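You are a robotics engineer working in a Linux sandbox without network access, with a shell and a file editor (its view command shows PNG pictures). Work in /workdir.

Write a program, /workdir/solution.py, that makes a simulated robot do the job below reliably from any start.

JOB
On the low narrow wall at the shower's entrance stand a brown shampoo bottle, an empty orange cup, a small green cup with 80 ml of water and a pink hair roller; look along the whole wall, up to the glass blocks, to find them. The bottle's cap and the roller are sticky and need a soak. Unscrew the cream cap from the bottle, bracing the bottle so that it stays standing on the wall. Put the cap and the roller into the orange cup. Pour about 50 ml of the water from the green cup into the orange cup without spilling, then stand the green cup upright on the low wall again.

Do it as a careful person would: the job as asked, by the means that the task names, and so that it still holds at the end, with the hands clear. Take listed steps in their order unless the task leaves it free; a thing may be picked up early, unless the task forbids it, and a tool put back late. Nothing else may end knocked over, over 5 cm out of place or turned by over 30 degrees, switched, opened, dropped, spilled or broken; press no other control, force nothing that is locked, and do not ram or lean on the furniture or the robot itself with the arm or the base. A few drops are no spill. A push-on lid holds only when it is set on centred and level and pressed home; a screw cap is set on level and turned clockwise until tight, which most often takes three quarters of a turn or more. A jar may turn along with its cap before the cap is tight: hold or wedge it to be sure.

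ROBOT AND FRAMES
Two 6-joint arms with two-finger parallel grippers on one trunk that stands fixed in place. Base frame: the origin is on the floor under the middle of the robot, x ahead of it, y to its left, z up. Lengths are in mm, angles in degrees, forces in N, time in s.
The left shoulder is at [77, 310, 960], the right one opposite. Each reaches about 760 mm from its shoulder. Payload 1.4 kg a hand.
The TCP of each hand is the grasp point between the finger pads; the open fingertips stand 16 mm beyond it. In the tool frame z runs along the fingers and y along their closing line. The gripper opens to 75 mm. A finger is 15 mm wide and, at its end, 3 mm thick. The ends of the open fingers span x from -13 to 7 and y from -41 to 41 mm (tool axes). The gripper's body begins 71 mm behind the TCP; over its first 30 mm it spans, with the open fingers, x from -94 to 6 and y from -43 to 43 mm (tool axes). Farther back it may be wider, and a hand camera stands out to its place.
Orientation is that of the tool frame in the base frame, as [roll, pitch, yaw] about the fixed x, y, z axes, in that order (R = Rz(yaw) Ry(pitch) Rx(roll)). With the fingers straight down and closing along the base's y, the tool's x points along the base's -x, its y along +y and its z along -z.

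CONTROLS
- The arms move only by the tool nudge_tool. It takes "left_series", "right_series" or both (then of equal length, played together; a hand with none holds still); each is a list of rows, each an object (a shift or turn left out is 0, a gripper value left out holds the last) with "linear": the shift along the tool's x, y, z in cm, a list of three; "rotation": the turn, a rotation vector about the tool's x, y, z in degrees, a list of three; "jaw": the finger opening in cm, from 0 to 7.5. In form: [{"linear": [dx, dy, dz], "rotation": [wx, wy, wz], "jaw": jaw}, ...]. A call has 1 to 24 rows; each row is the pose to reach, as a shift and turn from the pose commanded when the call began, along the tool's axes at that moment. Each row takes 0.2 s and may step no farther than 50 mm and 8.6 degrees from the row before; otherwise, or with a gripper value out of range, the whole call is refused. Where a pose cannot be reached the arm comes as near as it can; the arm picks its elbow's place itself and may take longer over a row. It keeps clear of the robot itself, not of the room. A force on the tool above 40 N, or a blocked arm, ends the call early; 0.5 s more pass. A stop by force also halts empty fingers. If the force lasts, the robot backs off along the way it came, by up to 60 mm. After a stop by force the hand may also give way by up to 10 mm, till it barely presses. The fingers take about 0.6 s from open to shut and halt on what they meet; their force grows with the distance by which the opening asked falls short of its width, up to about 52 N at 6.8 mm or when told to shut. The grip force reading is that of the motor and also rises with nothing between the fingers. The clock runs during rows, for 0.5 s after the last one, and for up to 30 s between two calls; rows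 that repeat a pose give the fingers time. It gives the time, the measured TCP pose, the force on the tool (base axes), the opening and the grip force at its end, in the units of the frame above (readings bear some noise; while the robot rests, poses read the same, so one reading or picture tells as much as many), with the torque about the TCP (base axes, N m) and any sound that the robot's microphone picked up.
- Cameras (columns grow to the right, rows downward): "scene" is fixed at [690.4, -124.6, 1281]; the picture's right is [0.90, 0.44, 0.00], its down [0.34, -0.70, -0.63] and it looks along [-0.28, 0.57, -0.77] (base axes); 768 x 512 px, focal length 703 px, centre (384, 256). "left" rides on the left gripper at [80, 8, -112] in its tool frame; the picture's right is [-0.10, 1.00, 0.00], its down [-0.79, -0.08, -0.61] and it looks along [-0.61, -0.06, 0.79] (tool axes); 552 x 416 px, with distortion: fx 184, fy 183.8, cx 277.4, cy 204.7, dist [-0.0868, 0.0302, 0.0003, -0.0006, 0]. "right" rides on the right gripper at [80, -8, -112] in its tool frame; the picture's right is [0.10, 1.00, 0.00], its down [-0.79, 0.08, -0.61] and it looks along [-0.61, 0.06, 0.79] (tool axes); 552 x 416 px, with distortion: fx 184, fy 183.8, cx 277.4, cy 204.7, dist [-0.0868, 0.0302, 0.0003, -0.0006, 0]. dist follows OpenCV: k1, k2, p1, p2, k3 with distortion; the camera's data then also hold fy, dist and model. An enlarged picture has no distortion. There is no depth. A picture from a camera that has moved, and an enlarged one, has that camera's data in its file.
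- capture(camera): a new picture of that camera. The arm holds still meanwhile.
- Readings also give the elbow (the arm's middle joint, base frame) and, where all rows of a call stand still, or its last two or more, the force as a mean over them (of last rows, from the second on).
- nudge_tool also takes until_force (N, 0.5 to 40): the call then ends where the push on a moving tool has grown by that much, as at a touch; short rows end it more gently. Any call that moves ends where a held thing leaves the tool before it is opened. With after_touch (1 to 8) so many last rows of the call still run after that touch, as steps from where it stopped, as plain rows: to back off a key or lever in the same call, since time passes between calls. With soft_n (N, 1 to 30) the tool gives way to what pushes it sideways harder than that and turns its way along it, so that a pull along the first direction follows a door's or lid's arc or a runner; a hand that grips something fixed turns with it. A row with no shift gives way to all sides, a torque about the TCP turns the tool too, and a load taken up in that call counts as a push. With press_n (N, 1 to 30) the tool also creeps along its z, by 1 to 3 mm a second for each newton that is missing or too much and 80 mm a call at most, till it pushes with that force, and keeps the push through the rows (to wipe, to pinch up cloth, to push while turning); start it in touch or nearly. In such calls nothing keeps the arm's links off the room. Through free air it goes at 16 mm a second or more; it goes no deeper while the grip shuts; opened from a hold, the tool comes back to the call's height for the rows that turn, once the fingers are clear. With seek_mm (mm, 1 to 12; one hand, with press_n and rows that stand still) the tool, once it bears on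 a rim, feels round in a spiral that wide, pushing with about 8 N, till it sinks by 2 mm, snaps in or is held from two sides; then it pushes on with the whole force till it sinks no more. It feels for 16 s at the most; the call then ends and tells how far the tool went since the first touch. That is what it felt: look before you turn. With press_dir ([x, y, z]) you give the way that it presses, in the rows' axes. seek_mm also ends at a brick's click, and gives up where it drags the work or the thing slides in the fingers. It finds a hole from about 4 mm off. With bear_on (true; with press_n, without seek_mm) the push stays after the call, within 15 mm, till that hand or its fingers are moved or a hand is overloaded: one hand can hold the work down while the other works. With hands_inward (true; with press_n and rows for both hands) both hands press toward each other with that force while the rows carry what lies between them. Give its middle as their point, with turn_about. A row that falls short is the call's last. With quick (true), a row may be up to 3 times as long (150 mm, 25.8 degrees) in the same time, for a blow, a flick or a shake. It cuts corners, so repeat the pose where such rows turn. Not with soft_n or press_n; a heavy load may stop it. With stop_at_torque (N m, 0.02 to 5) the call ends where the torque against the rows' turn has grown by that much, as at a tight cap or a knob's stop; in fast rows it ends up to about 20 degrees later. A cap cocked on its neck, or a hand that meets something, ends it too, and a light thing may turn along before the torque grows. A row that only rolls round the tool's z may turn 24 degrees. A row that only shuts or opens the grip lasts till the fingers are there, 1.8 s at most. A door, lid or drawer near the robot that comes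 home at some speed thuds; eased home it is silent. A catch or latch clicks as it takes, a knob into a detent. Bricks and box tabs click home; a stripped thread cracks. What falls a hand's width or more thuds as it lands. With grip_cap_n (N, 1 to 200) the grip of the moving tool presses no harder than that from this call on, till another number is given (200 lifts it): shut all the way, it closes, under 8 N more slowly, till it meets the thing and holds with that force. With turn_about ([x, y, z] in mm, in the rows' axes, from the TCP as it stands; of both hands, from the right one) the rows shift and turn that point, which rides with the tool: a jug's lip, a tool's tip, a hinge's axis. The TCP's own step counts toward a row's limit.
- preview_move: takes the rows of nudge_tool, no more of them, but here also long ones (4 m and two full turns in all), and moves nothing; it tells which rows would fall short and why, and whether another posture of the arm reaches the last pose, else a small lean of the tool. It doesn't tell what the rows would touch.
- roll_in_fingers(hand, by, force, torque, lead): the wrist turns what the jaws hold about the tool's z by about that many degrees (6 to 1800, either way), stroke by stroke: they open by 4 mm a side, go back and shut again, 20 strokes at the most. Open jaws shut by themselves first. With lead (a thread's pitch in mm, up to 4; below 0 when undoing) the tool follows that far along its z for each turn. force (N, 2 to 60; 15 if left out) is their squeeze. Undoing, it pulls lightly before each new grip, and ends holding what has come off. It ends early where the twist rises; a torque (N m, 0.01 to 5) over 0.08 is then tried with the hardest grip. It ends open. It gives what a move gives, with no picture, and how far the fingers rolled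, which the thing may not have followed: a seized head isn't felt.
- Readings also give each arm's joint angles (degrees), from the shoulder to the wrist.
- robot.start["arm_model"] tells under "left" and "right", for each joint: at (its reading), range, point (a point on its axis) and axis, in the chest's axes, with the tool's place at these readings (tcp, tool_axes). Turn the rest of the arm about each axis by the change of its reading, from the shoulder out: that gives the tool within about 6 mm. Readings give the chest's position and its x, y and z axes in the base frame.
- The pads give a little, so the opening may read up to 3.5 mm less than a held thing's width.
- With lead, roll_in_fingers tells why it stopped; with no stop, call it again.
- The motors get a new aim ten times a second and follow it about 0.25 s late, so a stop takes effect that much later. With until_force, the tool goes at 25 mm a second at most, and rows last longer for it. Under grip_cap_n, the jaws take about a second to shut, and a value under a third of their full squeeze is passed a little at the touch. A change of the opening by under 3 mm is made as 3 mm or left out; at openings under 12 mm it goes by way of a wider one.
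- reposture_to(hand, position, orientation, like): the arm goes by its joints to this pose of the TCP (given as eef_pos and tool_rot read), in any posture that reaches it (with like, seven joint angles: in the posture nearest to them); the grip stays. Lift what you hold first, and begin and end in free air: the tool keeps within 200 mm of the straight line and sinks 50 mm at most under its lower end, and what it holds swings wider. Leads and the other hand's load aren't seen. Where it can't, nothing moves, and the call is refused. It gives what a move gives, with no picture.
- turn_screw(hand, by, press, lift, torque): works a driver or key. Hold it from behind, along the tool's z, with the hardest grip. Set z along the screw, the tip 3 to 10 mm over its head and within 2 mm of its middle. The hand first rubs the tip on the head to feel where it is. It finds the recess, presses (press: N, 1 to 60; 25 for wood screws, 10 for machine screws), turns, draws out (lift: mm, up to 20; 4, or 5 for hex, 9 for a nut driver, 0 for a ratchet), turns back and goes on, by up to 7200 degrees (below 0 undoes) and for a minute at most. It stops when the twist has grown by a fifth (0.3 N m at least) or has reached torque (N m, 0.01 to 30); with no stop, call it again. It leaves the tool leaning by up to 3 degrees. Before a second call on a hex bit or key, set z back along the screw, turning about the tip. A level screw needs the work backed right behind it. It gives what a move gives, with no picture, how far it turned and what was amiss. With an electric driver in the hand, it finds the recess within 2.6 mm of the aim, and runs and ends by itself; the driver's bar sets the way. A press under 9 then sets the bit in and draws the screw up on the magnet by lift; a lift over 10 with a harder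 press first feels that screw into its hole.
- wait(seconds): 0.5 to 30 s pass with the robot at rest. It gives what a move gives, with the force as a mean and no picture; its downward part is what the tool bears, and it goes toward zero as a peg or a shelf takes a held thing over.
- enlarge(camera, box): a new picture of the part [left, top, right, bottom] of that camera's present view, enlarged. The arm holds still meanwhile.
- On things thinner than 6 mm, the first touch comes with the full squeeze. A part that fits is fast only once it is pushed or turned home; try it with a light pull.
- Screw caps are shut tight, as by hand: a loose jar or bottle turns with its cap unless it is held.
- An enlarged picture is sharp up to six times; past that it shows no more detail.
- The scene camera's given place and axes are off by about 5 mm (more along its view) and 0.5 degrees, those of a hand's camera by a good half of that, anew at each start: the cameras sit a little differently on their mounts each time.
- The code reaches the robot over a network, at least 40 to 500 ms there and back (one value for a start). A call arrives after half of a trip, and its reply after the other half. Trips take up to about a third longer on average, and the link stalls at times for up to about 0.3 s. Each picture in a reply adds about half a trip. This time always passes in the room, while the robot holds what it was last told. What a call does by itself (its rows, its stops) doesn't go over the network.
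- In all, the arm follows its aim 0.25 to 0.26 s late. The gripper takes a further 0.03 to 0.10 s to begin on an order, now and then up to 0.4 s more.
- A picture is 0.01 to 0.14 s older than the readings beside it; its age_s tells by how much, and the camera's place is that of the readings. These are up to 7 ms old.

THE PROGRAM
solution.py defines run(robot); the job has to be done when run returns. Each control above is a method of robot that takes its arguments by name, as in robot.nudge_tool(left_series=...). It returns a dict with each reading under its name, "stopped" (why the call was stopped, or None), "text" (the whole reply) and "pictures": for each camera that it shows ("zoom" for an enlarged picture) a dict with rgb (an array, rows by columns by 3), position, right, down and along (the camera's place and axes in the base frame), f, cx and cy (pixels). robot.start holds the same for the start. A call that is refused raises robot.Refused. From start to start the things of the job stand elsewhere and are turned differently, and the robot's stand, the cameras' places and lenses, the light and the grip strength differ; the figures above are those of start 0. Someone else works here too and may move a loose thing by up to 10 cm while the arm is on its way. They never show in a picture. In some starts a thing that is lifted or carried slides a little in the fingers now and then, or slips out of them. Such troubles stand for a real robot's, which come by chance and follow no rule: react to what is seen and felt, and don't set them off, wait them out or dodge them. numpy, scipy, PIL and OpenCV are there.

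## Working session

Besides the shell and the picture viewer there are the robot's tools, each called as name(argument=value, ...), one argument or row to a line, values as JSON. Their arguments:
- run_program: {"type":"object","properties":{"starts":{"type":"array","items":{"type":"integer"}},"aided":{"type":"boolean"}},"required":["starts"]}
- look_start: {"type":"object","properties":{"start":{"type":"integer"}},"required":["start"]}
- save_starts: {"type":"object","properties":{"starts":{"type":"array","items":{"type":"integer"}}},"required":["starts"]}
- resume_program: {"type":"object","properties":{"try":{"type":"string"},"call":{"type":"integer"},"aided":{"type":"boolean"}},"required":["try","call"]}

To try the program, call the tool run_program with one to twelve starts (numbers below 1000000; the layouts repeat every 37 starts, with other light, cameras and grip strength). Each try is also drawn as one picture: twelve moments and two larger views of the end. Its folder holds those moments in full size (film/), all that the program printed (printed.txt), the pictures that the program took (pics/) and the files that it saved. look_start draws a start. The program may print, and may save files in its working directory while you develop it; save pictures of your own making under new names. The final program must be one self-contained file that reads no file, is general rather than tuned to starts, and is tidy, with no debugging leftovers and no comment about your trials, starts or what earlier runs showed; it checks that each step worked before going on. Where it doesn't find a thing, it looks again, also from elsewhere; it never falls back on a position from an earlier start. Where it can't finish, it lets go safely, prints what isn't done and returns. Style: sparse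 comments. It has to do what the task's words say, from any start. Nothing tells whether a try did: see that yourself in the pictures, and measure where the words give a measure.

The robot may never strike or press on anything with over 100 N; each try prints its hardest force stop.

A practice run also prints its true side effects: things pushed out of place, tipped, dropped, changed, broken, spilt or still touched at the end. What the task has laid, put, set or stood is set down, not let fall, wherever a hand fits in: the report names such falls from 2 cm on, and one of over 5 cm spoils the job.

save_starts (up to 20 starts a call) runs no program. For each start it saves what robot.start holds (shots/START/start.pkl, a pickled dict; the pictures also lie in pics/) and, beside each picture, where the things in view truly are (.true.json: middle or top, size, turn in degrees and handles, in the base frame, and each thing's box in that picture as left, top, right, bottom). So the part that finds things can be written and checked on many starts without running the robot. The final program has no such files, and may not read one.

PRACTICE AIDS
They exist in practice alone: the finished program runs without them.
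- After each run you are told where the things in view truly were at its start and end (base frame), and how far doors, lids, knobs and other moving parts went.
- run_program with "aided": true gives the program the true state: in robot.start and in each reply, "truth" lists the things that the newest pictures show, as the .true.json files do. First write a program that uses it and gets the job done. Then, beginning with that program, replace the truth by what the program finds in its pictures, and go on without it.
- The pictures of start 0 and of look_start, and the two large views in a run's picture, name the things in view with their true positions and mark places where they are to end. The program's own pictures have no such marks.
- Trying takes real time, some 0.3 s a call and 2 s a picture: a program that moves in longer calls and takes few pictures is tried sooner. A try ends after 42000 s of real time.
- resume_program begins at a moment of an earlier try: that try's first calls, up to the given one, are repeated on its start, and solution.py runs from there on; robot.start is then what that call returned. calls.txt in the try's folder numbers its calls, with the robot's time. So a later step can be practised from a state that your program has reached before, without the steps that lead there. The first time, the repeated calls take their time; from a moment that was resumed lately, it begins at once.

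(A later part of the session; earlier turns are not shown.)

```bash
cd /workdir/dev; cat job.py
```

```text
PRESS, PULL, THREAD = 4.5, 4.0, 3.0
PORTION = 49.0


class Job:
    def __init__(self, robot):
        self.robot, self.room = robot, Room(robot)
        self.arms = self.left, self.right = [Arm(robot, self.room, side) for side in ("left", "right")]
        self.homes, self.full, self.upset = {}, None, False

    def other(self, arm):
        return self.right if arm is self.left else self.left

    def highest_first(self):
        return sorted(self.arms, key=lambda arm: -arm.place()[0][2])

    def park(self, arm):
        """Take an arm away from the wall and out of the scene camera's sight of it."""
        if arm.parked:
            return
        outward = 1 if arm is self.left else -1
        headings, reach, height, pitch, roll = grid(
            outward * np.arange(-50, 41, 15), (170, 220, 270), (880, 950, 1020), (90, 60), (-60, 0, 60)).T
        p = np.c_[arm.chain.base[:2] + reach[:, None] * aim(headings, 0)[:, :2, 2], height]
        goals = arm.solve(p, aim(headings, pitch, roll))
        goals = goals[(arm.ease(goals) > 4) & (self.room.local(p)[:, 0] < WALL_END - 60)]
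        X, radii = arm.cloud(goals, thin=6)
        wall = self.room.spot(*grid(np.arange(-250, 250, 30), [0], (0, 100, 190)).T)
        sight = cKDTree(np.linspace(wall, self.room.eye.p, 30).reshape(-1, 3)).query(X)[0] - radii
        work = box_distance(self.room.local(X), (-330, -110, 0), (WALL_END, 110, 420)) - radii
        arm.travel(goals, 3 * np.minimum(arm.clearance(goals, thin=4), 60) + np.minimum(sight.min(1), 60)
                   + np.minimum(work.min(1), 80) - np.abs(goals - arm.q).sum(1) / 20)
        arm.parked = True

    def park_both(self):
        for arm in self.highest_first():
            self.park(arm)

    def view_from_above(self, arm, u, unlike=()):
        """Bring the hand's camera over that part of the wall, in a posture unlike the given ones."""
        self.park(self.other(arm))
        target = self.room.spot(u, 0, 60)
        along, across, height, heading, pitch, roll = grid(
            (-60, 0, 60), (0, 50), (250, 290), (-40, -20, 0, 20, 40), (50, 70, 90), (-50, 0, 50)).T
        R = aim(bearing(target - arm.chain.base) + heading, pitch, roll)
        p = self.room.spot(u + along, across, height)
        goals = arm.solve(p, R)
        sight = unit(target - p - R @ CAMERA)[:, None] @ R @ [-0.2, 0, 0.98]
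        good = (arm.ease(goals) > 6) & (sight[:, 0] > 0.85)
        goals, sight = goals[good], sight[good, 0]
        marks = np.minimum(arm.clearance(goals, thin=4) - 2 * arm.vagueness(), 30) + 100 * sight
        for q in unlike:
            marks += np.minimum(np.abs(goals - q).sum(1), 150) / 8
        arm.travel(goals, marks)

    def peer_into(self, name, slant):
        """Views into a cup from the hands' cameras, that many degrees off its axis."""
        heading, pitch, height = grid(HEADINGS, np.array([88, 100, 110]) - slant, (260, 300)).T
        eye = self.room.things[name].p + height[:, None] * (UP - np.tan(np.radians(slant)) * aim(heading, 0)[..., 2])
        R = aim(heading, pitch)
        for arm in sorted(self.arms, key=lambda arm: arm.parked):
            goals = arm.solve(eye - R @ CAMERA, R)
            self.park(self.other(arm))
            goals = goals[arm.ease(goals) > 3]
            gaps = arm.clearance(goals, thin=2) if len(goals) else np.zeros(0)
            if (gaps > 12).any():
                arm.travel(goals[gaps > 12], (np.minimum(gaps, 30) - np.abs(goals - arm.q).sum(1) / 8)[gaps > 12])
                yield arm.look()[0]

    def get_bearings(self, arm):
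        """Let an arm find out how it sits, by looking at the things from a few postures."""
        places = sorted(map(self.room.along, self.room.things.values()),
                        key=lambda u: np.linalg.norm(self.room.spot(u) - arm.chain.base))
        postures = []
        for u in np.resize(np.minimum(places[:2], 60), 4):
            self.view_from_above(arm, u, postures)
            postures.append(arm.q)
            arm.calibrate()
            matches = arm.look()[1]
            if len(postures) > 1 and sum(map(sound, matches.values())) > 1:
                return
        raise Trouble(f"the {arm.side} hand's camera does not make out the things")

    def survey(self, names):
        """Look with the scene camera. Where someone has moved a thing to is its place from then on."""
        before = dict(self.room.things)
        seen, moved = self.room.survey(names)
        for name in moved & self.homes.keys() & before.keys():
            if np.linalg.norm(self.room.things[name].p - before[name].p) > 15:
                self.homes[name] = self.room.things[name]
        return seen, moved

    def watch(self):
        seen, moved = self.survey(list(self.room.things))
        if moved:
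            raise Trouble(f"moved: {', '.join(moved)}")
        return seen

    def find(self, names):
        """Make sure where things stand: by the scene camera, and failing that by the hands' cameras."""
        self.park_both()
        missing = set(names) - self.survey(names)[0]
        for u, arm in itertools.product((60, -60, 130, -170), self.arms):
            if missing and not arm.held and np.linalg.norm((self.room.spot(u) - arm.chain.base)[:2]) < 650:
                self.view_from_above(arm, u)
                view, matches = arm.look()
                missing -= {name for name, match in matches.items() if sound(match)}
                found = {name: self.room.search(view, name) for name in missing}
                self.room.things.update((name, thing) for name, thing in found.items() if thing)
                missing = {name for name, thing in found.items() if not thing}
        if missing:
            raise Trouble(f"not found: {', '.join(missing)}")

    def stand_off(self, arm, p, R, height=205):
        """Angles for waiting over a pose, if may be with the whole hand above the tallest thing."""
        goals = arm.solve(p + np.arange(0, 200, 15)[:, None] * UP, np.tile(R, (14, 1, 1)))
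        goals = goals[:max(1, np.argmin(np.r_[arm.ease(goals) > 1, False]))]
        lowest = self.room.local(arm.cloud(goals, thin=4)[0])[..., 2].min(1)
        return goals[np.argmax(np.minimum(lowest, height) + 3 * np.minimum(arm.clearance(goals, thin=2), 25))]

    def reach(self, arm, name, offset, R, opening, steepen=0.0):
        """Bring the open fingers round a thing, with their grasp point at that offset from its foot."""
        planned = self.room.things[name].p
        goal = lambda back: backed(self.room.things[name].p + offset, R, back, steepen)
        arm.jaw(opening)
        arm.travel(self.stand_off(arm, *goal(55)))
        self.watch()
        arm.look()
        arm.travel(arm.solve(*goal(55)), pace=18)
        self.watch()
        for back in 55, 25, 0:
            arm.way_out = opening, 55 - back, steepen
            arm.line(*goal(back), within=1.5 if back else 1)
            match = arm.look()[1][name]
            if np.linalg.norm(self.room.things[name].p - planned) > 9 or (
                    not sound(match) and match.total > 40 and name not in self.watch()):
                raise Trouble(f"the {name} is not where it was")
        arm.line(*goal(0), within=1)

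    def let_go(self, arm, opening):
        if arm.push:
            arm.bear_down(0)
        arm.held, arm.load = None, 0.0
        arm.jaw(opening)
        arm.droop = np.zeros(6)

    def withdraw(self, arm):
        """Open the fingers and draw them back the way they came."""
        opening, depth, steepen = arm.way_out
        self.let_go(arm, opening)
        path = arm.straight(arm.place(), backed(*arm.place(), depth, steepen))
        path = path[:max(2, np.argmin(np.r_[arm.ease(path) > -2, False]))]
        if not arm.allowed(path):
            self.park(self.other(arm))
        arm.way_out = None
        arm.follow(path, 10)

    def pick(self, name, grasp):
        arm, grip, heading, pitch = grasp
        self.park(self.other(arm))
        self.reach(arm, name, grip.height * UP, aim(heading, pitch), grip.opening)
        if abs(arm.jaw(0, grip.force) - grip.width + 1) > 5:
            raise Trouble(f"the fingers did not close on the {name} as they should")
        arm.held, arm.load, arm.width = self.room.things.pop(name).into(*arm.place()), grip.mass, arm.opening
        arm.held.p[1] = 0
        self.room.sighted.pop(name, None)
        arm.rise(HOVER, pace=3, within=1.5)
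        arm.look()

    def put_down(self, arm):
        """Note the held thing as standing on the wall right under where it is."""
        thing = arm.held.out_of(*arm.place())
        self.room.things[thing.name] = Thing(thing.name, np.r_[thing.p[:2], WALL_HEIGHT],
                                             turn(bearing(thing.R[:, 0]) * UP), thing.parts)
        arm.held = None
        return thing.name

    def set_down(self, arm, foot, R):
        """Stand the held thing on the wall from just above, and draw the hand back."""
        for _ in range(2):
            arm.look()
            arm.line(*arm.upright_at(foot + HOVER * UP, R), pace=8, within=1.5)
        arm.line(*arm.upright_at(foot + 2 * UP, R), pace=3, within=1.5)
        arm.line(*arm.upright_at(foot - 2 * UP, R), pace=3)
        name = self.put_down(arm)
        self.withdraw(arm)
        match = arm.look()[1][name]
        if name not in self.room.survey([name])[0] and not sound(match):
            raise Trouble(f"the {name} does not show where it was set down")

    def stand(self, arm, near, R):
        """Carry the held thing to a free part of the wall and set it down."""
        marks, feet, turns = plan_stand(arm, near, R, arm.way_out[0])
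        k = arm.travel(arm.solve(feet + 20 * UP - turns @ arm.held.p, turns), marks, pace=12)
        self.watch()
        self.set_down(arm, feet[k], turns[k])

    def shift(self, shifts):
        for _, grasp, goal, yaw, lift, turn_at in shifts:
            arm = grasp.arm
            self.pick(goal.name, grasp)
            if lift > HOVER:
                arm.rise(lift - HOVER)
            way = (goal.p - arm.held.out_of(*arm.place()).p) * [1, 1, 0]
            arm.sweep(*shift_poses(arm.place(), way, yaw, turn_at), pace=10)
            self.set_down(arm, goal.p, aim(grasp.heading + yaw, grasp.pitch))

    def put_back(self, name):
        if astray(self.room.things[name], self.homes[name]):
            self.shift(plan_return(self.room, self.homes, name))

    def brace(self, holder, stance):
        bottle = self.room.things["bottle"]
        p, R = brace_pose(bottle, *stance)
        self.park(self.other(holder))
        self.reach(holder, "bottle", p - bottle.p, R, 62, STEEPEN)
        if not 30 < holder.jaw(0, 30) < 47:
            raise Trouble("the fingers did not close on the bottle's flat sides")
        holder.bear_down(PRESS)

    def comes_away(self, turner, holder):
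        """Try the cap with a light pull, and if it yields, with as much again."""
        height = lambda: turner.place()[0][2] - holder.place()[0][2]
        low, pull = height(), turner.give(-PULL)
        free_rise = turner.place(turner.q + pull)[0][2] - turner.place()[0][2]
        for pulls, share in (1, 0.25), (2, 0.8):
            turner.strain(pull)
            if height() - low < share * free_rise:
                turner.strain(-pulls * pull)
                return False
        return True

    def unscrew(self, turner, holder):
        """Turn the cap stroke by stroke till it comes away."""
        sweep, pitch, first = plan_stroke(turner, self.room.things["bottle"], 0.5)
        if sweep < 20:
            raise Trouble("there is no room to turn the cap")
        self.reach(turner, "bottle", CAP_GRIP * UP, aim(first, pitch), 44)
        for turned in range(sweep, 1100, sweep):
            if abs(turner.jaw(0, 40) - 30) > 4:
                raise Trouble("the fingers did not close on the cap")
            self.room.cap_tight, turner.width = False, turner.opening
            cap = Thing("cap", turner.place()[0] - (CAP_GRIP - CAP_FOOT) * UP).into(*turner.place())
            for part in np.array_split(np.arange(sweep // 5), sweep // 55 + 1):
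                turner.sweep(*shift_poses(turner.place(), len(part) * THREAD / 72 * UP, 5 * len(part), (0, 1)), pace=20)
            if self.comes_away(turner, holder) and turner.grips():
                turner.held, self.room.things["bottle"].parts = cap, SHAPES["bottle"][:1]
                return
            self.let_go(turner, 42)
            grasp = lambda: self.room.things["bottle"].p + (CAP_GRIP + THREAD * min(turned / 360, 1)) * UP
            turner.sweep(np.tile(grasp(), (13, 1)), aim(first + np.linspace(sweep, 0, 13), pitch), pace=25)
            turner.look()
            turner.line(grasp(), aim(first, pitch), within=1.2)
        raise Trouble("the cap does not come off")

    def open_bottle(self):
        for enough in 4, 0.3, 0.3:
            shifts, holder, stance = plan_opening(self.room, self.homes, enough)
            if not shifts:
                break
            self.shift(shifts)
        turner = self.other(holder)
        self.brace(holder, stance)
        self.unscrew(turner, holder)
        turner.travel(self.stand_off(turner, *turner.place(), 270), pace=15)
        turner.look()
        self.withdraw(holder)

    def put_in(self, arm, floor):
        """Lower what the hand holds into the orange cup, as deep as the fingers fit, and let it go."""
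        self.park(self.other(arm))
        self.watch()
        cup = self.room.things["orange"]
        plans = plan_dip(arm, floor, (0, -5, 5, -10, 10, -20, 20, -30, 30))
        goals = np.array([arm.solve(p + rise * UP, R) for _, p, R, rise in plans]).reshape(-1, 6)
        marks = np.array([plan[0] for plan in plans]) - np.abs(goals - arm.q).sum(1) / 100
        _, p, R, rise = plans[arm.travel(goals, marks)]
        self.watch()
        for k in 1, 0.5, 0:
            arm.look()
            arm.line(p + self.room.things["orange"].p - cup.p + k * rise * UP, R, pace=8, within=1)
        self.let_go(arm, arm.opening + 6)
        arm.way_out = None
        arm.rise(rise)

    def in_cup(self, name):
        return any(shows_inside(view, self.room.things["orange"], name) for view in self.peer_into("orange", 0))

    def soak(self, name, floor):
        """Get a thing into the orange cup, onto what lies there up to that height, and see that it is in."""
        arm = next((arm for arm in self.arms if arm.held), None)
        if not arm:
            if name not in self.room.things:
                if self.in_cup(name):
                    return
                self.find([name])
            shifts, grasp = plan_access(self.room, self.homes, name, functools.partial(plan_drop, self.room, name, floor))
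            self.shift(shifts)
            self.pick(name, grasp)
            arm = grasp.arm
        self.put_in(arm, floor)
        if not self.in_cup(name):
            raise Trouble(f"the {name} does not show in the orange cup")

    def soak_cap(self):
        if len(self.room.things["bottle"].parts) > 1:
            self.open_bottle()
        self.soak("cap", 2)

    def soak_roller(self):
        self.put_back("bottle")
        self.soak("roller", 24)

    def measure(self):
        """Millilitres in the green cup."""
        self.find(["green"])
        around = self.room.things["green"].p + grid((-36, 36), (-36, 36), (0, 62))
        for view in itertools.chain([self.room.scene(self.room.frame(around))], self.peer_into("green", 28)):
            cup = self.room.things["green"].copy()
            (match,), _ = fit(view, [cup], [standing(cup, 10)], self.room.things.values(), reaches=(8, 5, 3, 2, 1, 1))
            level = sound(match) and waterline(view, cup)
            if level:
                return water(level)
        raise Trouble("the water in the green cup does not show")

    def tip(self, volume, keep):
        """Pour from the green cup, which holds that volume, all but what it is to keep, and stand it down again."""
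        first, last = tilt_to_keep(volume) - 11, tilt_to_keep(keep)
        shifts, (grasp, heading, way) = plan_access(self.room, self.homes, "green",
                                                    functools.partial(plan_pour, self.room, last))
        self.shift(shifts)
        arm, place = grasp.arm, self.room.things["green"].p
        self.pick("green", grasp)

        def poses(tilts):
            R = arm.upright_at(place, aim(heading, grasp.pitch))[1]
            return pour_poses(arm.held, self.room.things["orange"], R, aim(heading + way, 0)[:, 2], np.array(tilts))

        arm.travel(arm.solve(*poses([0]))[0], pace=12)
        self.watch()
        arm.look()
        arm.sweep(*poses(np.linspace(0, first, 12)), pace=10)
        self.watch()
        arm.look()
        arm.line(*(part[0] for part in poses([first])), within=1)
        path = arm.solve(*poses(pour_tilts(first, last)))
        if not arm.allowed(path):
            raise Trouble("the hand can't tip the green cup far enough")
        arm.send(path)
        arm.sweep(*poses(np.linspace(first, 0, 12)), pace=10)
        arm.look()
        self.stand(arm, place, aim(grasp.heading, grasp.pitch))

    def pour(self):
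        for _ in range(3):
            volume = self.measure()
            self.full = self.full or volume
            if self.full - volume > PORTION - 8:
                return
            self.tip(volume, self.full - PORTION)
        raise Trouble("too little water has gone into the orange cup")

    def start(self):
        if self.room.R is None and not self.room.locate_wall():
            for arm in self.arms:
                arm.rise(40)
            raise Trouble("the wall is not in sight")
        self.room.survey(STANDING)
        for arm in self.right, self.left:
            arm.calibrate()
            arm.look()
            self.park(arm)
        self.room.things, self.room.sighted = {}, {}
        self.find(STANDING)
        for arm in self.right, self.left:
            self.get_bearings(arm)
        self.homes = {name: self.room.things[name] for name in ("bottle", "orange")}

    def tidy(self):
        self.empty_hands()
        for name in self.homes:
            self.put_back(name)
        self.find([*self.homes, "green"])
        if any(astray(self.room.things[name], home) for name, home in self.homes.items()):
            raise Trouble("the bottle or the orange cup is out of its place")

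    def empty_hands(self, keep=None):
        for arm in self.highest_first():
            if arm.held and not arm.grips():
                if arm.held.out_of(*arm.place()).p[2] < WALL_HEIGHT + 25:
                    self.put_down(arm)
                else:
                    self.let_go(arm, 60)
                    arm.way_out = None
            if arm.way_out and not arm.held:
                self.withdraw(arm)
        for arm in self.arms:
            if arm.held and arm.held.name != keep:
                p, R = arm.place()
                level = arm.upright_at(p, R)[1]
                arm.line(p + 30 * UP * (np.linalg.norm(turn_of(level @ R.T)) > 10), level, pace=20)
                arm.look()
                self.stand(arm, np.r_[arm.held.out_of(*arm.place()).p[:2], WALL_HEIGHT], level)

    def recover(self):
        """Get the hands off the things, empty but for the cap, and see where everything stands now."""
        reply = self.robot.wait(seconds=1)
        for arm in self.arms:
            arm.read(reply)
        if self.homes:
            self.survey(list(self.room.things))
            self.empty_hands(keep="cap")
            if not any(arm.held for arm in self.arms):
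                self.find(list(self.room.things))
        self.upset = False

    def attempt(self, step):
        """Do a step; after a mishap put things right and try again. Returns whether it worked."""
        for _ in range(6):
            try:
                if self.upset:
                    self.recover()
                step()
                return True
            except (Trouble, self.robot.Refused) as trouble:
                self.upset = True
                print(f"Trouble: {trouble}")
        return False

    def leave(self):
        """Take the hands away, whatever has become of the job."""
        if self.room.R is not None:
            self.empty_hands()
            self.park_both()


def run(robot):
    job = Job(robot)
    steps = {"find the things": job.start, "unscrew the cap and put it into the orange cup": job.soak_cap,
             "put the roller into the orange cup": job.soak_roller, "pour the water and stand the green cup down": job.pour}
    undone = list(itertools.dropwhile(lambda name: job.attempt(steps[name]), steps))
    if job.homes and not job.attempt(job.tidy):
        undone.append("put the bottle and the orange cup back")
    job.upset = False
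    if not job.attempt(job.leave):
        undone.append("take the hands away")
    print("Not done: " + "; ".join(undone) if undone else "Done.")
```

```bash
cd /workdir/dev; cat vis.py fit.py
```

```text
def lathe(*rings, power=2.0):
    """Corner points of a convex solid; a ring is (height, radius) or (height, half length, half width)."""
    t = np.linspace(0, 2 * np.pi, 32, endpoint=False)
    c, s = (np.sign(w) * np.abs(w) ** (2 / power) for w in (np.cos(t), np.sin(t)))
    return np.vstack([np.c_[r[1] * c, r[-1] * s, np.full(32, float(r[0]))] for r in rings])


SHAPES = {
    "orange": [("orange", lathe((0, 27.9), (95, 34)))],
    "green": [("green", lathe((0, 24.5), (60, 29.9)))],
    "roller": [("pink", lathe((0, 19.2), (2, 19.2))), ("pink", lathe((2, 17.5), (58, 17.5))),
               ("pink", lathe((58, 19.2), (60, 19.2)))],
    "bottle": [("brown", lathe((0, 32.2, 19), (4, 34, 20.7), (139.5, 34, 20.7), (150, 30.6, 18.5),
                               (158, 23.6, 14), (162, 14, 9), power=2.3)),
               ("cream", lathe((164.6, 15.5), (183.4, 15.5), (185.4, 14)))],
    "cap": [("cream", lathe((0, 15.5), (18.8, 15.5), (20.8, 14)))],
}

# Colour, narrowest and widest radius, height.
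SIZES = {"orange": ("orange", 27.9, 34, 95), "green": ("green", 24.5, 29.9, 60), "roller": ("pink", 17.5, 19.2, 60),
         "bottle": ("brown", 20.7, 34, 158), "cap": ("cream", 15.5, 15.5, 20.8)}

# Hue, hue tolerance, saturation ramp, and a channel mix that drops at the outline.
COLOURS = {
    "orange": (28, 11, (0.3, 0.5), (1, 0, -1)),
    "brown": (13, 8, (0.3, 0.5), (1, -0.6, -0.4)),
    "green": (130, 25, (0.18, 0.32), (-0.6, 1, -0.4)),
    "pink": (322, 30, (0.05, 0.11), (0.55, -1, 0.45)),
    "cream": (52, 30, (0.005, 0.025), (0.3, 0.5, 0)),
    "dark": (0, 180, (-2, -1), (-0.3, -0.5, -0.2)),
}


class Thing:
    def __init__(self, name, p, R=None, parts=None):
        self.name, self.parts = name, list(parts or SHAPES[name])
        self.p = np.array(p, float)
        self.R = np.eye(3) if R is None else R

    def solids(self):
        return [(colour, points @ self.R.T + self.p) for colour, points in self.parts]

    def copy(self):
        return Thing(self.name, self.p, self.R.copy(), self.parts)

    def out_of(self, p, R):
        """The thing in the world, if it lies so in the frame p, R."""
        return Thing(self.name, p + R @ self.p, R @ self.R, self.parts)

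    def into(self, p, R):
        return Thing(self.name, (self.p - p) @ R, R.T @ self.R, self.parts)

    def moved(self, p, yaw=0.0):
        return Thing(self.name, p, turn(yaw * UP) @ self.R, self.parts)

    def distance(self, X):
        _, narrow, wide, height = SIZES[self.name]
        x, y, z = np.moveaxis((X - self.p) @ self.R, -1, 0)
        out = np.hypot(x, y)
        if self.name == "bottle":
            size = (np.abs(x / wide) ** 2.3 + np.abs(y / narrow) ** 2.3 + 1e-9) ** (-1 / 2.3)
            side = out * (1 - size * np.interp(z, (140, 150, 158), (1, 0.9, 0.7)))
            return np.minimum(corner(side, z - height), corner(out - 15.5, z - 186))
        side = out - np.interp(z, (0, height), (narrow, wide))
        return corner(np.abs(side + 1) - 1 if self.name == "orange" else side, z - height)


def sample(image, q, border=cv2.BORDER_CONSTANT):
    flat = np.nan_to_num(np.clip(q.reshape(-1, 2), -9e3, 9e3)).astype(np.float32)
    count = len(flat)
    flat = np.vstack([flat, np.zeros((-count % 1024, 2), np.float32)]).reshape(-1, 1024, 2)
    out = cv2.remap(image, flat, None, cv2.INTER_LINEAR, borderMode=border)
    return out.reshape(-1, *image.shape[2:])[:count].reshape(q.shape[:-1] + image.shape[2:])


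class View:
    """A picture without distortion and the pose of its camera."""

    def __init__(self, picture):
        self.raw = np.ascontiguousarray(picture["rgb"])
        self.f = picture["f"]
        self.centre = np.array([picture["cx"], picture["cy"]]) - 0.5
        self.p = np.array(picture["position"], float)
        self.R = upright([picture["right"], picture["down"], picture["along"]])
        rgb = self.raw.astype(np.float32)
        grey = rgb.mean(2)
        plain = (grey > 40) & (grey < 235) & (np.ptp(rgb, axis=2) < 0.22 * grey)
        cast = np.median(rgb[plain] / grey[plain, None], axis=0) if plain.sum() > 500 else 1
        cast = 1 + (cast - 1) * ramp(rgb.max(2, keepdims=True), 255, 200)
        self.rgb = cv2.GaussianBlur((rgb / cast).astype(np.float32), (0, 0), 0.7)
        self.hsv = cv2.cvtColor(self.rgb, cv2.COLOR_RGB2HSV)
        self.free = np.zeros(grey.shape, np.float32)
        self.free[2:-2, 2:-2] = 1
        self.near = np.full(grey.shape, 1e4, np.float32)
        self.maps = {}

    def project(self, X):
        d = (X - self.p) @ self.R
        return d[..., :2] / np.maximum(d[..., 2:], 1) * self.f + self.centre

    def rays(self, q):
        return np.c_[(q - self.centre) / self.f, np.ones(len(q))]

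    def likeness(self, colour):
        if colour not in self.maps:
            hue, tolerance, saturation, _ = COLOURS[colour]
            h, s, v = cv2.split(self.hsv)
            like = ramp(np.abs(wrap(h - hue)), tolerance + 7, tolerance) * ramp(s, *saturation)
            if colour == "cream":
                like *= ramp(s, 0.36, 0.26) * ramp(v, 60, 100)
            else:
                like *= ramp(v, 130, 40) if colour == "dark" else ramp(s * v, 6, 14)
            self.maps[colour] = like.astype(np.float32)
        return self.maps[colour]

    def hull(self, points):
        """Corners of a solid's outline, or None if it is not ahead of the camera."""
        points = points[(points - self.p) @ self.R[:, 2] > 8]
        if len(points) < 4:
            return None
        return points[cv2.convexHull(self.project(points).astype(np.float32), returnPoints=False)[:, 0]]

    def paint(self, image, points, value, margin=0):
        corners = self.hull(points)
        if corners is not None:
            polygon = np.clip(self.project(corners), -9e3, 9e3).round().astype(np.int32)
            cv2.fillConvexPoly(image, polygon, value)
            if margin:
                cv2.polylines(image, [polygon], True, value, 2 * margin)

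    def cover(self, centres, radii):
        """Note balls that hide what lies behind them."""
        depth = (centres - self.p) @ self.R[:, 2]
        spots = np.clip(self.project(centres), -9e3, 9e3).round().astype(int)
        for i in np.argsort(-depth):
            if depth[i] > radii[i]:
                cv2.circle(self.near, spots[i].tolist(), int(radii[i] * self.f / depth[i]), float(depth[i]), -1)

    def shows(self, X):
        q = self.project(X)
        return (sample(self.free, q) > 0.99) & (sample(self.near, q) > (X - self.p) @ self.R[:, 2])

    def outline(self, thing, others):
        """Per part: colour, the points of its outline that nothing hides, and their normals in the picture."""
        shown = self.free.copy()
        distance = lambda t: np.linalg.norm((t.p - self.p)[:2])
        for other in others:
            if other.name != thing.name and distance(other) < distance(thing):
                for _, points in other.solids():
                    self.paint(shown, points, 0, 2)
        solids = thing.solids()
        found = []
        for i, (colour, points) in enumerate(solids):
            corners = self.hull(points)
            if corners is None or ((points - self.p) @ self.R[:, 2]).min() < 20:
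                continue
            corners = np.vstack([corners, corners[:1]])
            steps = np.diff(self.project(corners), axis=0)
            run = np.r_[0, np.cumsum(np.hypot(*steps.T) + 1e-6)]
            at = np.linspace(0, run[-1], int(np.clip(run[-1] / 3, 16, 110)), endpoint=False)
            k = np.searchsorted(run, at, "right") - 1
            X = corners[k] + (corners[k + 1] - corners[k]) * ((at - run[k]) / np.diff(run)[k])[:, None]
            normals = unit(steps[k] + 1e-9) @ np.array([[0, -1], [1, 0]])
            seen = shown.copy()
            for j, (other_colour, other_points) in enumerate(solids):
                if j != i and colour != "cream":
                    self.paint(seen, other_points, 0, 2 if other_colour == "cream" else 0)
            keep = (sample(seen, self.project(X) + normals) > 0.99) & self.shows(X)
            if keep.any():
                found.append((colour, X[keep], normals[keep]))
        return found

    def edges(self, colour, X, normals, reach):
        """How far along each normal the colour ends, and where such an end was found."""
        t = np.arange(-reach - 6, reach + 6.1, 0.5)
        q = self.project(X)[:, None] + normals[:, None] * t[:, None]
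        like = sample(self.likeness(colour), q)
        key = sample(self.rgb, q) @ np.array(COLOURS[colour][3], np.float32)
        clear = sample(self.free, q)[:, 12:-12] > 0.99
        window = lambda a, shift: a[:, 12 + shift:len(t) - 12 + shift]
        inside = (window(like, -3) + window(like, -5) + window(like, -7)) / 3
        outside = np.minimum(window(like, 6), window(like, 9))
        drop = window(key, -1) - window(key, 1)
        if colour == "cream":
            drop = np.abs(drop)
        score = drop * inside * (1 - outside * (0.7 if colour in ("cream", "dark") else 1))
        t = t[12:-12]
        k = np.clip((score * clear / (1 + (t / reach) ** 2)).argmax(1), 1, len(t) - 2)
        i = np.arange(len(X))
        for _ in range(2):
            k = np.clip(k + np.argmax([drop[i, k - 1], drop[i, k], drop[i, k + 1]], 0) - 1, 1, len(t) - 2)
        a, b, c = drop[i, k - 1], drop[i, k], drop[i, k + 1]
        offset = t[k] + 0.25 * np.clip((a - c) / np.minimum(a - 2 * b + c, -1e-6), -1, 1)
        return offset, (score[i, k] > 1.5) & clear[i, k] & (b >= np.maximum(a, c))

    def lines(self):
        return cv2.createLineSegmentDetector().detect(cv2.cvtColor(self.raw, cv2.COLOR_RGB2GRAY))[0]

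    def align(self, room, scales):
        """Turn the camera till the straight edges in view run along the room's axes."""
        if self.lines is None:
            return np.zeros((3, 3))
        a, b = self.lines[:, 0, :2].astype(float), self.lines[:, 0, 2:].astype(float)
        length = np.hypot(*(a - b).T)
        keep = (length > 14) & (sample(self.free, (a + b) / 2) > 0.5)
        a, b, noise = self.rays(a[keep]), self.rays(b[keep]), np.hypot(0.15, 12 / length[keep])
        normal, middle, i = unit(np.cross(a, b)), unit(a + b), np.arange(len(a))
        for scale in np.repeat(scales, 2):
            axes = self.R.T @ room
            sine = np.sqrt(np.maximum(1 - (middle @ axes) ** 2, 0.02))
            errors = np.degrees(normal @ axes / sine)
            k = np.abs(errors).argmin(1)
            J = np.cross(normal @ self.R.T, room.T[k]) / sine[i, k][:, None]
            w = 1 / noise ** 2 / (1 + (errors[i, k] / np.hypot(scale, noise)) ** 2) ** 2
            information = J.T @ (J * w[:, None])
            self.R = turn(-np.linalg.solve(information + np.eye(3), J.T @ (w * errors[i, k]))) @ self.R
        return information


Match = collections.namedtuple("Match", "share hits total")


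def fit(view, things, leeway, others=(), camera=None, reaches=(8, 5, 3, 2, 2)):
    """Move the things, and the camera if its covariance is given, till the outlines lie on the edges.

    leeway holds for each thing how far it may shift (mm) and turn (degrees).
    Returns for each thing how much of its outline matches, and the camera's remaining covariance.
    """
    size = 6 * len(things) + 6
    prior = np.diag(np.r_[np.full(6, 1e8), 1 / np.maximum(np.ravel(leeway), 1e-4) ** 2])
    if camera is not None:
        prior[:6, :6] = np.linalg.inv(camera)
    moved = np.zeros(size)
    for reach in reaches:
        H, g, matches = prior.copy(), -prior @ moved, []
        for i, thing in enumerate(things):
            hits = total = 0
            scale = view.f / np.linalg.norm(thing.p + 40 * UP - view.p)
            for colour, X, normals in view.outline(thing, [*things, *others]):
                offset, found = view.edges(colour, X, normals, max(reach, reach * scale))
                d = (X - view.p) @ view.R
                slope = np.c_[normals, -(normals * d[:, :2]).sum(1) / d[:, 2]] * view.f / d[:, 2:] @ view.R.T
                J = np.zeros((len(X), size))
                J[:, :6] = -np.c_[slope, np.radians(np.cross(X - view.p, slope))]
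                J[:, 6 * i + 6:6 * i + 12] = np.c_[slope, np.radians(np.cross(X - thing.p, slope))]
                noise = 0.35 + 0.3 * scale
                w = found / (1 + (offset / (noise * reach / 1.5)) ** 2) / noise ** 2 / 3
                H += J.T @ (J * w[:, None])
                g += J.T @ (w * offset)
                hits, total = hits + int(np.sum(found & (np.abs(offset) < 2 * noise))), total + len(X)
            matches.append(Match(hits / max(total, 1), hits, total))
        step = np.linalg.solve(H, g)
        moved += step
        for body, change in zip([view, *things], step.reshape(-1, 6)):
            body.p, body.R = body.p + change[:3], turn(change[3:]) @ body.R
    return matches, np.linalg.inv(H)[:6, :6]


def sound(match):
    return match.share > 0.55 and match.hits >= 18 or match.share > 0.36 and match.hits >= 26


def standing(thing, shift):
    return [shift, shift, 0, 0, 0, 3 * shift * (thing.name == "bottle")]


def resemblance(view, name, spots):
    """How much the picture looks like that thing standing at each of the spots."""
    colour, narrow, wide, height = SIZES[name]
    side = unit(np.cross(UP, spots - view.p))[:, None]
    rise = np.array([0.05, 0.25, 0.5, 0.85, 0.93])[:, None] * height * UP
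    like = view.likeness(colour)
    seen = lambda across: sample(like, view.project(spots[:, None] + rise + across * side))
    inside = sum(seen(k * narrow) for k in (-0.85, -0.4, 0.4, 0.85)) / 4
    if name == "bottle":
        inside[:, 1:3] = inside[:, [0, 3]]
    score = (inside - 0.4 * (seen(wide + 7) + seen(-wide - 7))).mean(1)
    if name == "bottle":
        score += 0.2 * sample(view.likeness("cream"), view.project(spots + 178 * UP)) * (inside.mean(1) > 0.1)
    return score


def find(view, model, spots, others=()):
    """The best match for a thing among the spots, or None."""
    score = resemblance(view, model.name, spots)
    best, best_share = None, 0.5
    for _ in range(4):
        k = score.argmax()
        if score[k] < 0.12 or best_share > 0.8:
            break
        score[np.linalg.norm(spots - spots[k], axis=1) < 25] = 0
        for yaw in range(-60, 91, 30) if model.name == "bottle" else [0]:
            thing = model.copy()
            thing.p, thing.R = spots[k].copy(), turn(yaw * UP) @ thing.R
            (match,), _ = fit(view, [thing], [standing(thing, 20)], others, reaches=(12, 8, 5, 3, 2, 2))
            if sound(match) and match.share > best_share:
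                best, best_share = thing, match.share
    return best


def waterline(view, cup):
    """The height at which the grey water meets the green cup's far side, or None."""
    heights = np.arange(3, 58, 0.25)
    away = aim(bearing(cup.p - view.p) + np.arange(-20, 21, 5), 0)[..., 2]
    X = cup.p + heights[:, None, None] * UP + (23.3 + 0.09 * heights)[:, None, None] * away
    saturation = np.median(sample(view.hsv[..., 1], view.project(X)), axis=1)
    rise = saturation[8:] - saturation[:-8]
    k = rise.argmax()
    if rise[k] < 0.15 or not view.shows(X[k:k + 9]).all():
        return None
    return np.interp((saturation[k] + saturation[k + 8]) / 2, np.sort(saturation[k:k + 9]), heights[k:k + 9])


def shows_inside(view, cup, name):
    """Whether the cap or the roller shows in the orange cup, seen from right above."""
    return True


def room_bearing(view):
    """The bearing of the room's walls; the view's camera is levelled by them."""
    given = view.R

    def support(guess):
        view.R = given
        return np.trace(view.align(turn(guess * UP), (2, 1, 0.5)))

    guess = max(range(0, 90, 5), key=support)
    view.R = given
    view.align(turn(guess * UP), (2, 1, 0.6, 0.4, 0.3))
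    swing = turn_of(view.R @ given.T)[2]
    view.R = turn(-swing * UP) @ view.R
    return guess - swing


def find_wall(view, R, near, span, step):
    """Score and middle of the wall's top, two dark tiles in a white frame, with its long side along R's x."""
    u, v = (np.arange(-a - b, a + b + 0.1, step) for a, b in zip(span, (260, 42)))
    X = (near + grid(u, v, [0]) @ R.T).reshape(len(u), len(v), 3)
    shade = np.log(sample(view.rgb, view.project(X)).min(-1) + 10)
    seen, k = view.shows(X), round(2 / step)
    index = lambda mm, half: round((mm + half) / step)
    score = 0
    for axis, edges in ((0, ((-249, -1), (53, 1), (59, -1), (235, 1))), (1, ((-33, -1), (33, 1)))):
        rise = np.clip(np.roll(shade, -k, axis) - np.roll(shade, k, axis), -1, 1)
        rise = np.tanh(4 * rise) * np.roll(seen, -k, axis) * np.roll(seen, k, axis)
        template = np.zeros((index(260, 260) + 1, index(42, 42) + 1), np.float32)
        for at, sign in edges:
            if axis == 0:
                template[index(at, 260), index(-28, 42):index(28, 42)] = 2 * sign
            else:
                template[index(-245, 260):index(230, 260), index(at, 42)] = sign
        score = score + cv2.matchTemplate(rise.astype(np.float32), template, cv2.TM_CCORR) * step / 1400
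    score = cv2.GaussianBlur(score, (0, 0), 1 / step)
    i, j = np.unravel_index(score.argmax(), score.shape)
    return score[i, j], near + R @ [i * step - span[0], j * step - span[1], 0]


def post_contrast(view, R, middle):
    """How plainly the white edges of the glass wall rise from the end of the wall that R's x points to."""
    contrast = 0
    for v in (-38, 38):
        foot = middle + R @ [247, v, 0]
        across = np.arange(-14, 15)[:, None, None] * unit(np.cross(UP, foot - view.p))
        X = foot + across + np.arange(20, 300, 5)[:, None] * UP
        shade = np.log(sample(view.rgb, view.project(X)).min(-1) + 10)
        rise = (np.tanh(3 * (shade[4:] - shade[:-4])) * view.shows(X)[4:] * view.shows(X)[:-4]).mean(1)
        contrast += np.ptp(rise) / 4
    return contrast
```

```bash
cd /workdir/dev; cat spy.py e8.py t_ck.py t1.py t_all.py mock.py replay.py sheet.py pic.py; ls ../runs | tail -20
```

```text
import pickle, time, traceback, sys
np.set_printoptions(precision=1, suppress=True, linewidth=200)
NM={'green':'dosing cup','roller':'heated roller','orange':'rinsing cup','bottle':'shampoo bottle','cap':'shampoo bottle cap'}
class Spy:
    def __init__(s,robot):
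        s.r=robot; s.start=robot.start; s.Refused=robot.Refused; s.log=[]; s.truth={}; s.note(robot.start); s.t=0
    def note(s,o):
        for t in o.get('truth',[]) or []: s.truth[t['name']]=t
        if 't' in o: s.t=o['t']
    def __getattr__(s,name):
        def call(**kw):
            o=getattr(s.r,name)(**kw); s.note(o)
            e=dict(o)
            if e.get('pictures'): e['pictures']={k:{**p,'rgb':cv2.imencode('.png',p['rgb'])[1]} for k,p in e['pictures'].items()}
            s.log.append((name,kw,e))
            if o.get('stopped') or 'short' in o.get('text','') or 'sound' in o.get('text','') or 'heard' in o.get('text',''): print('  !!',len(s.log),name,o.get('stopped'),[l for l in o['text'].split('\n') if 'short' in l or 'sound' in l or 'heard' in l])
            return o
        return call
    def T(s,k):
        t=s.truth.get(NM[k]); return t and f"{k}{[int(x) for x in t['centre']]} y{t['yaw']:.0f} t{t['tilt']}"+''.join(f' {a}={b}' for a,b in t.items() if a not in('name','centre','size','yaw','tilt','foot_top_z'))
    def save(s): pickle.dump((s.start,s.log),open('log.pkl','wb')); pickle.dump(VIEWS,open('views.pkl','wb'))
def trace(cls,name,show):
    f=getattr(cls,name)
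    def g(self,*a,**k):
        t=time.process_time(); o=f(self,*a,**k); print(f'[{len(SPY.log)} {SPY.t:.0f}s cpu{time.process_time()-t:.1f}] {getattr(self,"side","")[:1]} {name}',show(self,o,*a,**k)); return o
    setattr(cls,name,g)
def _look(self,o):
    return (f'held {self.held_match.share:.2f}/{self.held_match.hits} {self.held.p} {self.held.R[:,2]*57.3} ' if self.held else '')+' '.join(f'{k[0]}{m.share:.2f}/{m.hits}' for k,m in o[1].items())+f' vague {self.vagueness():.1f}'
def overlay(self,view):
    VIEWS.append((len(SPY.log),view.p,view.R,np.packbits(view.free>0.5),[(t.name,t.p,t.R,len(t.parts)) for t in list(self.room.things.values())+([self.held.out_of(*self.place())] if self.held else [])]))
VIEWS=[]
_l=Arm.look
def look(self):
    a=self.place(); b={k:t.p for k,t in self.room.things.items()}; o=_l(self)
    overlay(self,o[0]); print(f'[{len(SPY.log)} {SPY.t:.0f}s] {self.side[0]} look',_look(self,o),'jump',difference(self.place(),a),'things',' '.join(f'{np.linalg.norm(t.p-b[k]):.1f}' for k,t in self.room.things.items())); return o
Arm.look=look
import builtins
_OUT=open('trace.txt','w')
def print(*a,**k): builtins.print(*a,file=_OUT,flush=True)
trace(Arm,'calibrate',lambda s,o:(s.mount,round(s.mount_match,2)))
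trace(Arm,'travel',lambda s,o,goal,*a,**k:f'q {goal[o].round()} err {np.round(s.q-goal[o],2).tolist()}')
trace(Arm,'line',lambda s,o,p,R,**k:f'{p} miss {difference(s.place(),(p,R))} F {s.force}')
trace(Arm,'jaw',lambda s,o,*a:f'{a} {o}')
trace(Room,'survey',lambda s,o,names:f'unseen {set(names)-o[0] or ""} moved {o[1] or ""}')
def spied(body):
    def run(robot):
        global SPY
        SPY=Spy(robot)
        try: body(SPY)
        except Exception: print(traceback.format_exc()); builtins.print(traceback.format_exc()[-500:])
        finally: SPY.save()
    return run
import io,os
class _P(pickle.Pickler):
    def persistent_id(s,o):
        if isinstance(o,Spy): return 'robot'
        if isinstance(o,type) and o.__module__==__name__: return o.__name__
class _U(pickle.Unpickler):
    def persistent_load(s,i): return SPY if i=='robot' else globals()[i]
def checkpoint(job):
    with supposing(job.room.eye,maps={},rgb=None,hsv=None,raw=None,near=None): _P(open(f'ck{BASE+len(SPY.log)}.pkl','wb')).dump(job)
BASE=0
def restore(run,call):
    global BASE
    BASE=call; SPY.log+=[]; return _U(open(f'/workdir/runs/{run}/ck{call}.pkl','rb')).load()
def _ck(name):
    f=getattr(Job,name)
    def g(self,*a,**k):
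        o=f(self,*a,**k); checkpoint(self); print(f'CK {BASE+len(SPY.log)} after {name}'); return o
    setattr(Job,name,g)
for _n in 'start','pick','set_down','put_in','open_bottle','brace': _ck(_n)
G=lambda g:f'{g.arm.side[0]}{g.grip.width}/{g.heading:.0f}/{g.pitch:.0f}'
trace(Job,'pick',lambda s,o,n,g:f'{n} {G(g)} {SPY.T(n)}')
trace(Job,'set_down',lambda s,o,*a:' '.join(str(SPY.T(n)) for n in s.room.things))
trace(Job,'brace',lambda s,o,h,st:f'{np.round(st)} {SPY.T("bottle")}')
trace(Job,'comes_away',lambda s,o,t,h:f'{o} {t.opening} {SPY.T("bottle")} {SPY.T("cap")}')
trace(Job,'in_cup',lambda s,o,n:f'{n} {o} {SPY.T(n)}')
trace(Job,'measure',lambda s,o:builtins.print(f'ml {o:.1f}') or f'{o:.1f}')
trace(Job,'recover',lambda s,o:' '.join(str(SPY.T(n)) for n in s.room.things))
_p=print
def print(*a,**k):
    _p(*a)
    if a and str(a[0]).startswith(('Trouble','Done','Not done')): builtins.print(len(SPY.log),*[str(x)[:110] for x in a])
run=spied(run)
import sys,os
os.chdir('/tmp/replay'); __name__='solution'
exec(open('/workdir/solution.py').read()); print=builtins.print
class R0: start={}; Refused=Exception
SPY=Spy(R0)
exec(open('t_ck.py').read())
import glob,re
for run in '031_start1','031_start7','031_start3','031_start18':
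  start,log=pickle.load(open(f'/workdir/runs/{run}/log.pkl','rb'))
  class Rb: pass
  r=Rb(); r.start=start; room=Room(r); A=[Arm(r,room,s) for s in('left','right')]; seen=set(); shown=0
  for i,(n,kw,o) in enumerate(log):
    if n=='nudge_tool':
        for a in A: a.read(o)
    if 'short' in o['text']:
        line=[l for l in o['text'].split('\n') if 'short' in l][0]
        a=A[0] if 'left' in line[:6] else A[1]; b=A[1] if a is A[0] else A[0]
        m=re.search(r'\(row (\d+): ([^;]*)',line)
        q=a.q
        if n=='preview_move':
            row=kw[a.side+'_series'][int(m[1])-1]; p,R=a.chain.forward(a.q)[:2]; q=a.chain.inverse(p+R@row['linear']*10,R@turn(row['rotation']))
        key=(n,m[2],tuple((b.q/20).round()))
        if key in seen: continue
        seen.add(key)
        a.flaws=b.flaws=0*FLAWS
        X,rad=a.cloud(q); Y,r2=b.cloud(b.q); G=np.linalg.norm(X[:,None]-Y,axis=-1)-rad[:,None]-r2; kk=np.unravel_index(G.argmin(),G.shape)
        loc=lambda a,q,X,rad,k: f'L{k-(rad==0).sum()}' if rad[k] else str(((X[k]-a.place(q)[0])@a.place(q)[1]).round())
        print(run[4:],i+1,n[:4],a.side,m[0],line[line.find('short by'):][:32],'q',q.round(),'other',b.q.round(),'gap',round(G.min()),loc(a,q,X,rad,kk[0]),loc(b,b.q,Y,r2,kk[1]),'ease',a.ease(q).round(1))
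from mock import *
G=lambda g:f'{g.arm.side[0]}{g.grip.width}/{g.heading:.0f}/{g.pitch:.0f}'
def show(room,s):
    t=room.things[s.goal.name]
    print(f' {t.name[0]}{room.along(t):.0f}>{room.along(s.goal):.0f} {G(s.grasp)}'+(f' LIFT' if s.lift>6 else '')+f' m{s.mark:.0f}',end=';')
    room.things[t.name]=t.moved(s.goal.p,s.yaw)
def back(k):
    if astray(room.things[k],homes[k]):
        for s in plan_return(room,homes,k): show(room,s)
for i in (map(int,sys.argv[1:]) if sys.argv[1:] else range(37)):
    room,L,Rr=world(i,0); homes={k:room.things[k] for k in('bottle','orange')}; t0=time.time()
    print(i,end='')
    try:
        shifts,holder,stance=plan_opening(room,homes,4)
        for s in shifts: show(room,s)
        print(' BRACE',holder.side[0],*np.round(stance[:3]).astype(int),'!'*len(plan_opening(room,homes,0.3)[0]),end='')
        b=room.things['bottle']; b.parts=b.parts[:1]; room.cap_tight=False; turner=L if holder is Rr else Rr
        with supposing(turner,held=Thing('cap',[0,0,17.4],aim(0,90).T),opening=30):
            if not plan_dip(turner,2,(0,-10,10,-20,-30)): print(' NODIP',end='')
        back('bottle')
        shifts,g=plan_access(room,homes,'roller',lambda least:plan_drop(room,'roller',23,least))
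        for s in shifts: show(room,s)
        print(' ROL',G(g),end=''); del room.things['roller']
        shifts,(g,*r)=plan_access(room,homes,'green',lambda least:plan_pour(room,69,least))
        for s in shifts: show(room,s)
        print(' POUR',G(g),*map(int,r),end=''); back('orange'); back('bottle')
        print(f' {time.time()-t0:.0f}s',flush=True)
    except Trouble as e: print(' TROUBLE',e,f'{time.time()-t0:.1f}s',flush=True)
from v0 import loadshot
import time,sys,pickle
for f in ['geo','vis','fit','kin','room','arm','plan']: exec(compile(open(f+'.py').read(),f+'.py','exec'))
np.set_printoptions(precision=1, suppress=True, linewidth=200)
NM={'green':'dosing cup','roller':'heated roller','orange':'rinsing cup','bottle':'shampoo bottle'}
class Rob:
    def preview_move(s,**k): return {'text':''}
def world(i,seed=None):
    s,T=loadshot(i); r=Rob(); r.start=s; room=Room(r); L=T['shower ledge']
    room.origin=np.array(L['top'],float); room.R=turn([0,0,L['yaw']+90])
    room.things={k:Thing(k,T[n]['centre'][:2]+[440],turn([0,0,T[n]['yaw']])) for k,n in NM.items()}
    left,right=Arm(r,room,'left'),Arm(r,room,'right')
    left.q=np.array([30,10,100,60,0,0.]); right.q=np.array([-30,10,100,60,0,0.])
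    if seed is not None:
        g=np.random.default_rng(seed+i)
        for a in (left,right): a.flaws=a.flaws+0.5*SPREAD*g.normal(size=len(SPREAD))
    return room,left,right
import sys,pickle,os,glob,cv2,copy
d=glob.glob('/workdir/runs/'+sys.argv[1]+'*')[0]
src=open(sys.argv[2] if len(sys.argv)>2 else d+'/solution.py').read()
start,log=pickle.load(open(d+'/log.pkl','rb'))
os.makedirs('/tmp/replay',exist_ok=True); os.chdir('/tmp/replay')
class Refused(Exception): pass
class R:
    Refused=Refused; start=start; i=0
    def __getattr__(s,name):
        def call(**kw):
            n,k,o=log[s.i]; s.i+=1
            assert n==name,(s.i,n,name)
            o=dict(o)
            if o.get('pictures'): o['pictures']={c:{**p,'rgb':cv2.imdecode(p['rgb'],1)} for c,p in o['pictures'].items()}
            return o
        return call
G={'__name__':'solution'}; exec(compile(src,'solution.py','exec'),G); G['run'](R())
import pickle,sys,cv2,numpy as np,glob
d=glob.glob('/workdir/runs/'+sys.argv[1]+'*')[0]; cam=sys.argv[2]; cols=int(sys.argv[3]); H=int(sys.argv[4]); lo,hi=(list(map(int,sys.argv[5].split(':'))) if sys.argv[5:] else (0,9999)); crop=list(map(int,sys.argv[6].split(','))) if sys.argv[6:] else None
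start,log=pickle.load(open(d+'/log.pkl','rb')); ims=[]
for i,(n,kw,o) in enumerate(log):
    if o.get('pictures') and n in('enlarge','capture') and (kw['camera']==cam or cam=='all' or cam=='hand' and kw['camera']!='scene') and lo<=i+1<=hi:
        im=cv2.imdecode(list(o['pictures'].values())[0]['rgb'],1)[...,::-1]
        if crop: im=im[crop[1]:crop[3],crop[0]:crop[2]]
        im=np.ascontiguousarray(cv2.resize(im,None,fx=H/im.shape[0],fy=H/im.shape[0],interpolation=cv2.INTER_AREA)); cv2.putText(im,str(i+1),(4,16),0,.55,(0,255,255),2); ims.append(im)
W=max(i.shape[1] for i in ims); ims=[np.pad(i,((0,H-i.shape[0]),(0,W-i.shape[1]),(0,0))) for i in ims]; ims+=[0*ims[0]]*(-len(ims)%cols)
cv2.imwrite('/tmp/p.png',np.vstack([np.hstack(ims[k:k+cols]) for k in range(0,len(ims),cols)]))
import pickle,sys,cv2,numpy as np
d=sys.argv[1]; import glob; d=glob.glob('/workdir/runs/'+d+'*')[0]
start,log=pickle.load(open(d+'/log.pkl','rb')); ims=[]
for a in sys.argv[2:]:
    n,*box=map(int,a.split(','))
    p=list(log[n-1][2]['pictures'].values())[0]; im=cv2.imdecode(p['rgb'],1)[...,::-1]
    if box: im=im[box[1]:box[3],box[0]:box[2]]
    ims.append(cv2.resize(im,None,fx=400/im.shape[0],fy=400/im.shape[0],interpolation=cv2.INTER_CUBIC))
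cv2.imwrite('/tmp/p.png',np.hstack(ims))
020_start16
021_start16
022_start16
023_start16
024_start21
024_start3
024_start8
025_start16
026_start16
027_start16
028_start16
029_start16
030_start16
031_start1
031_start16
031_start18
031_start29
031_start3
031_start7
032_start29
```

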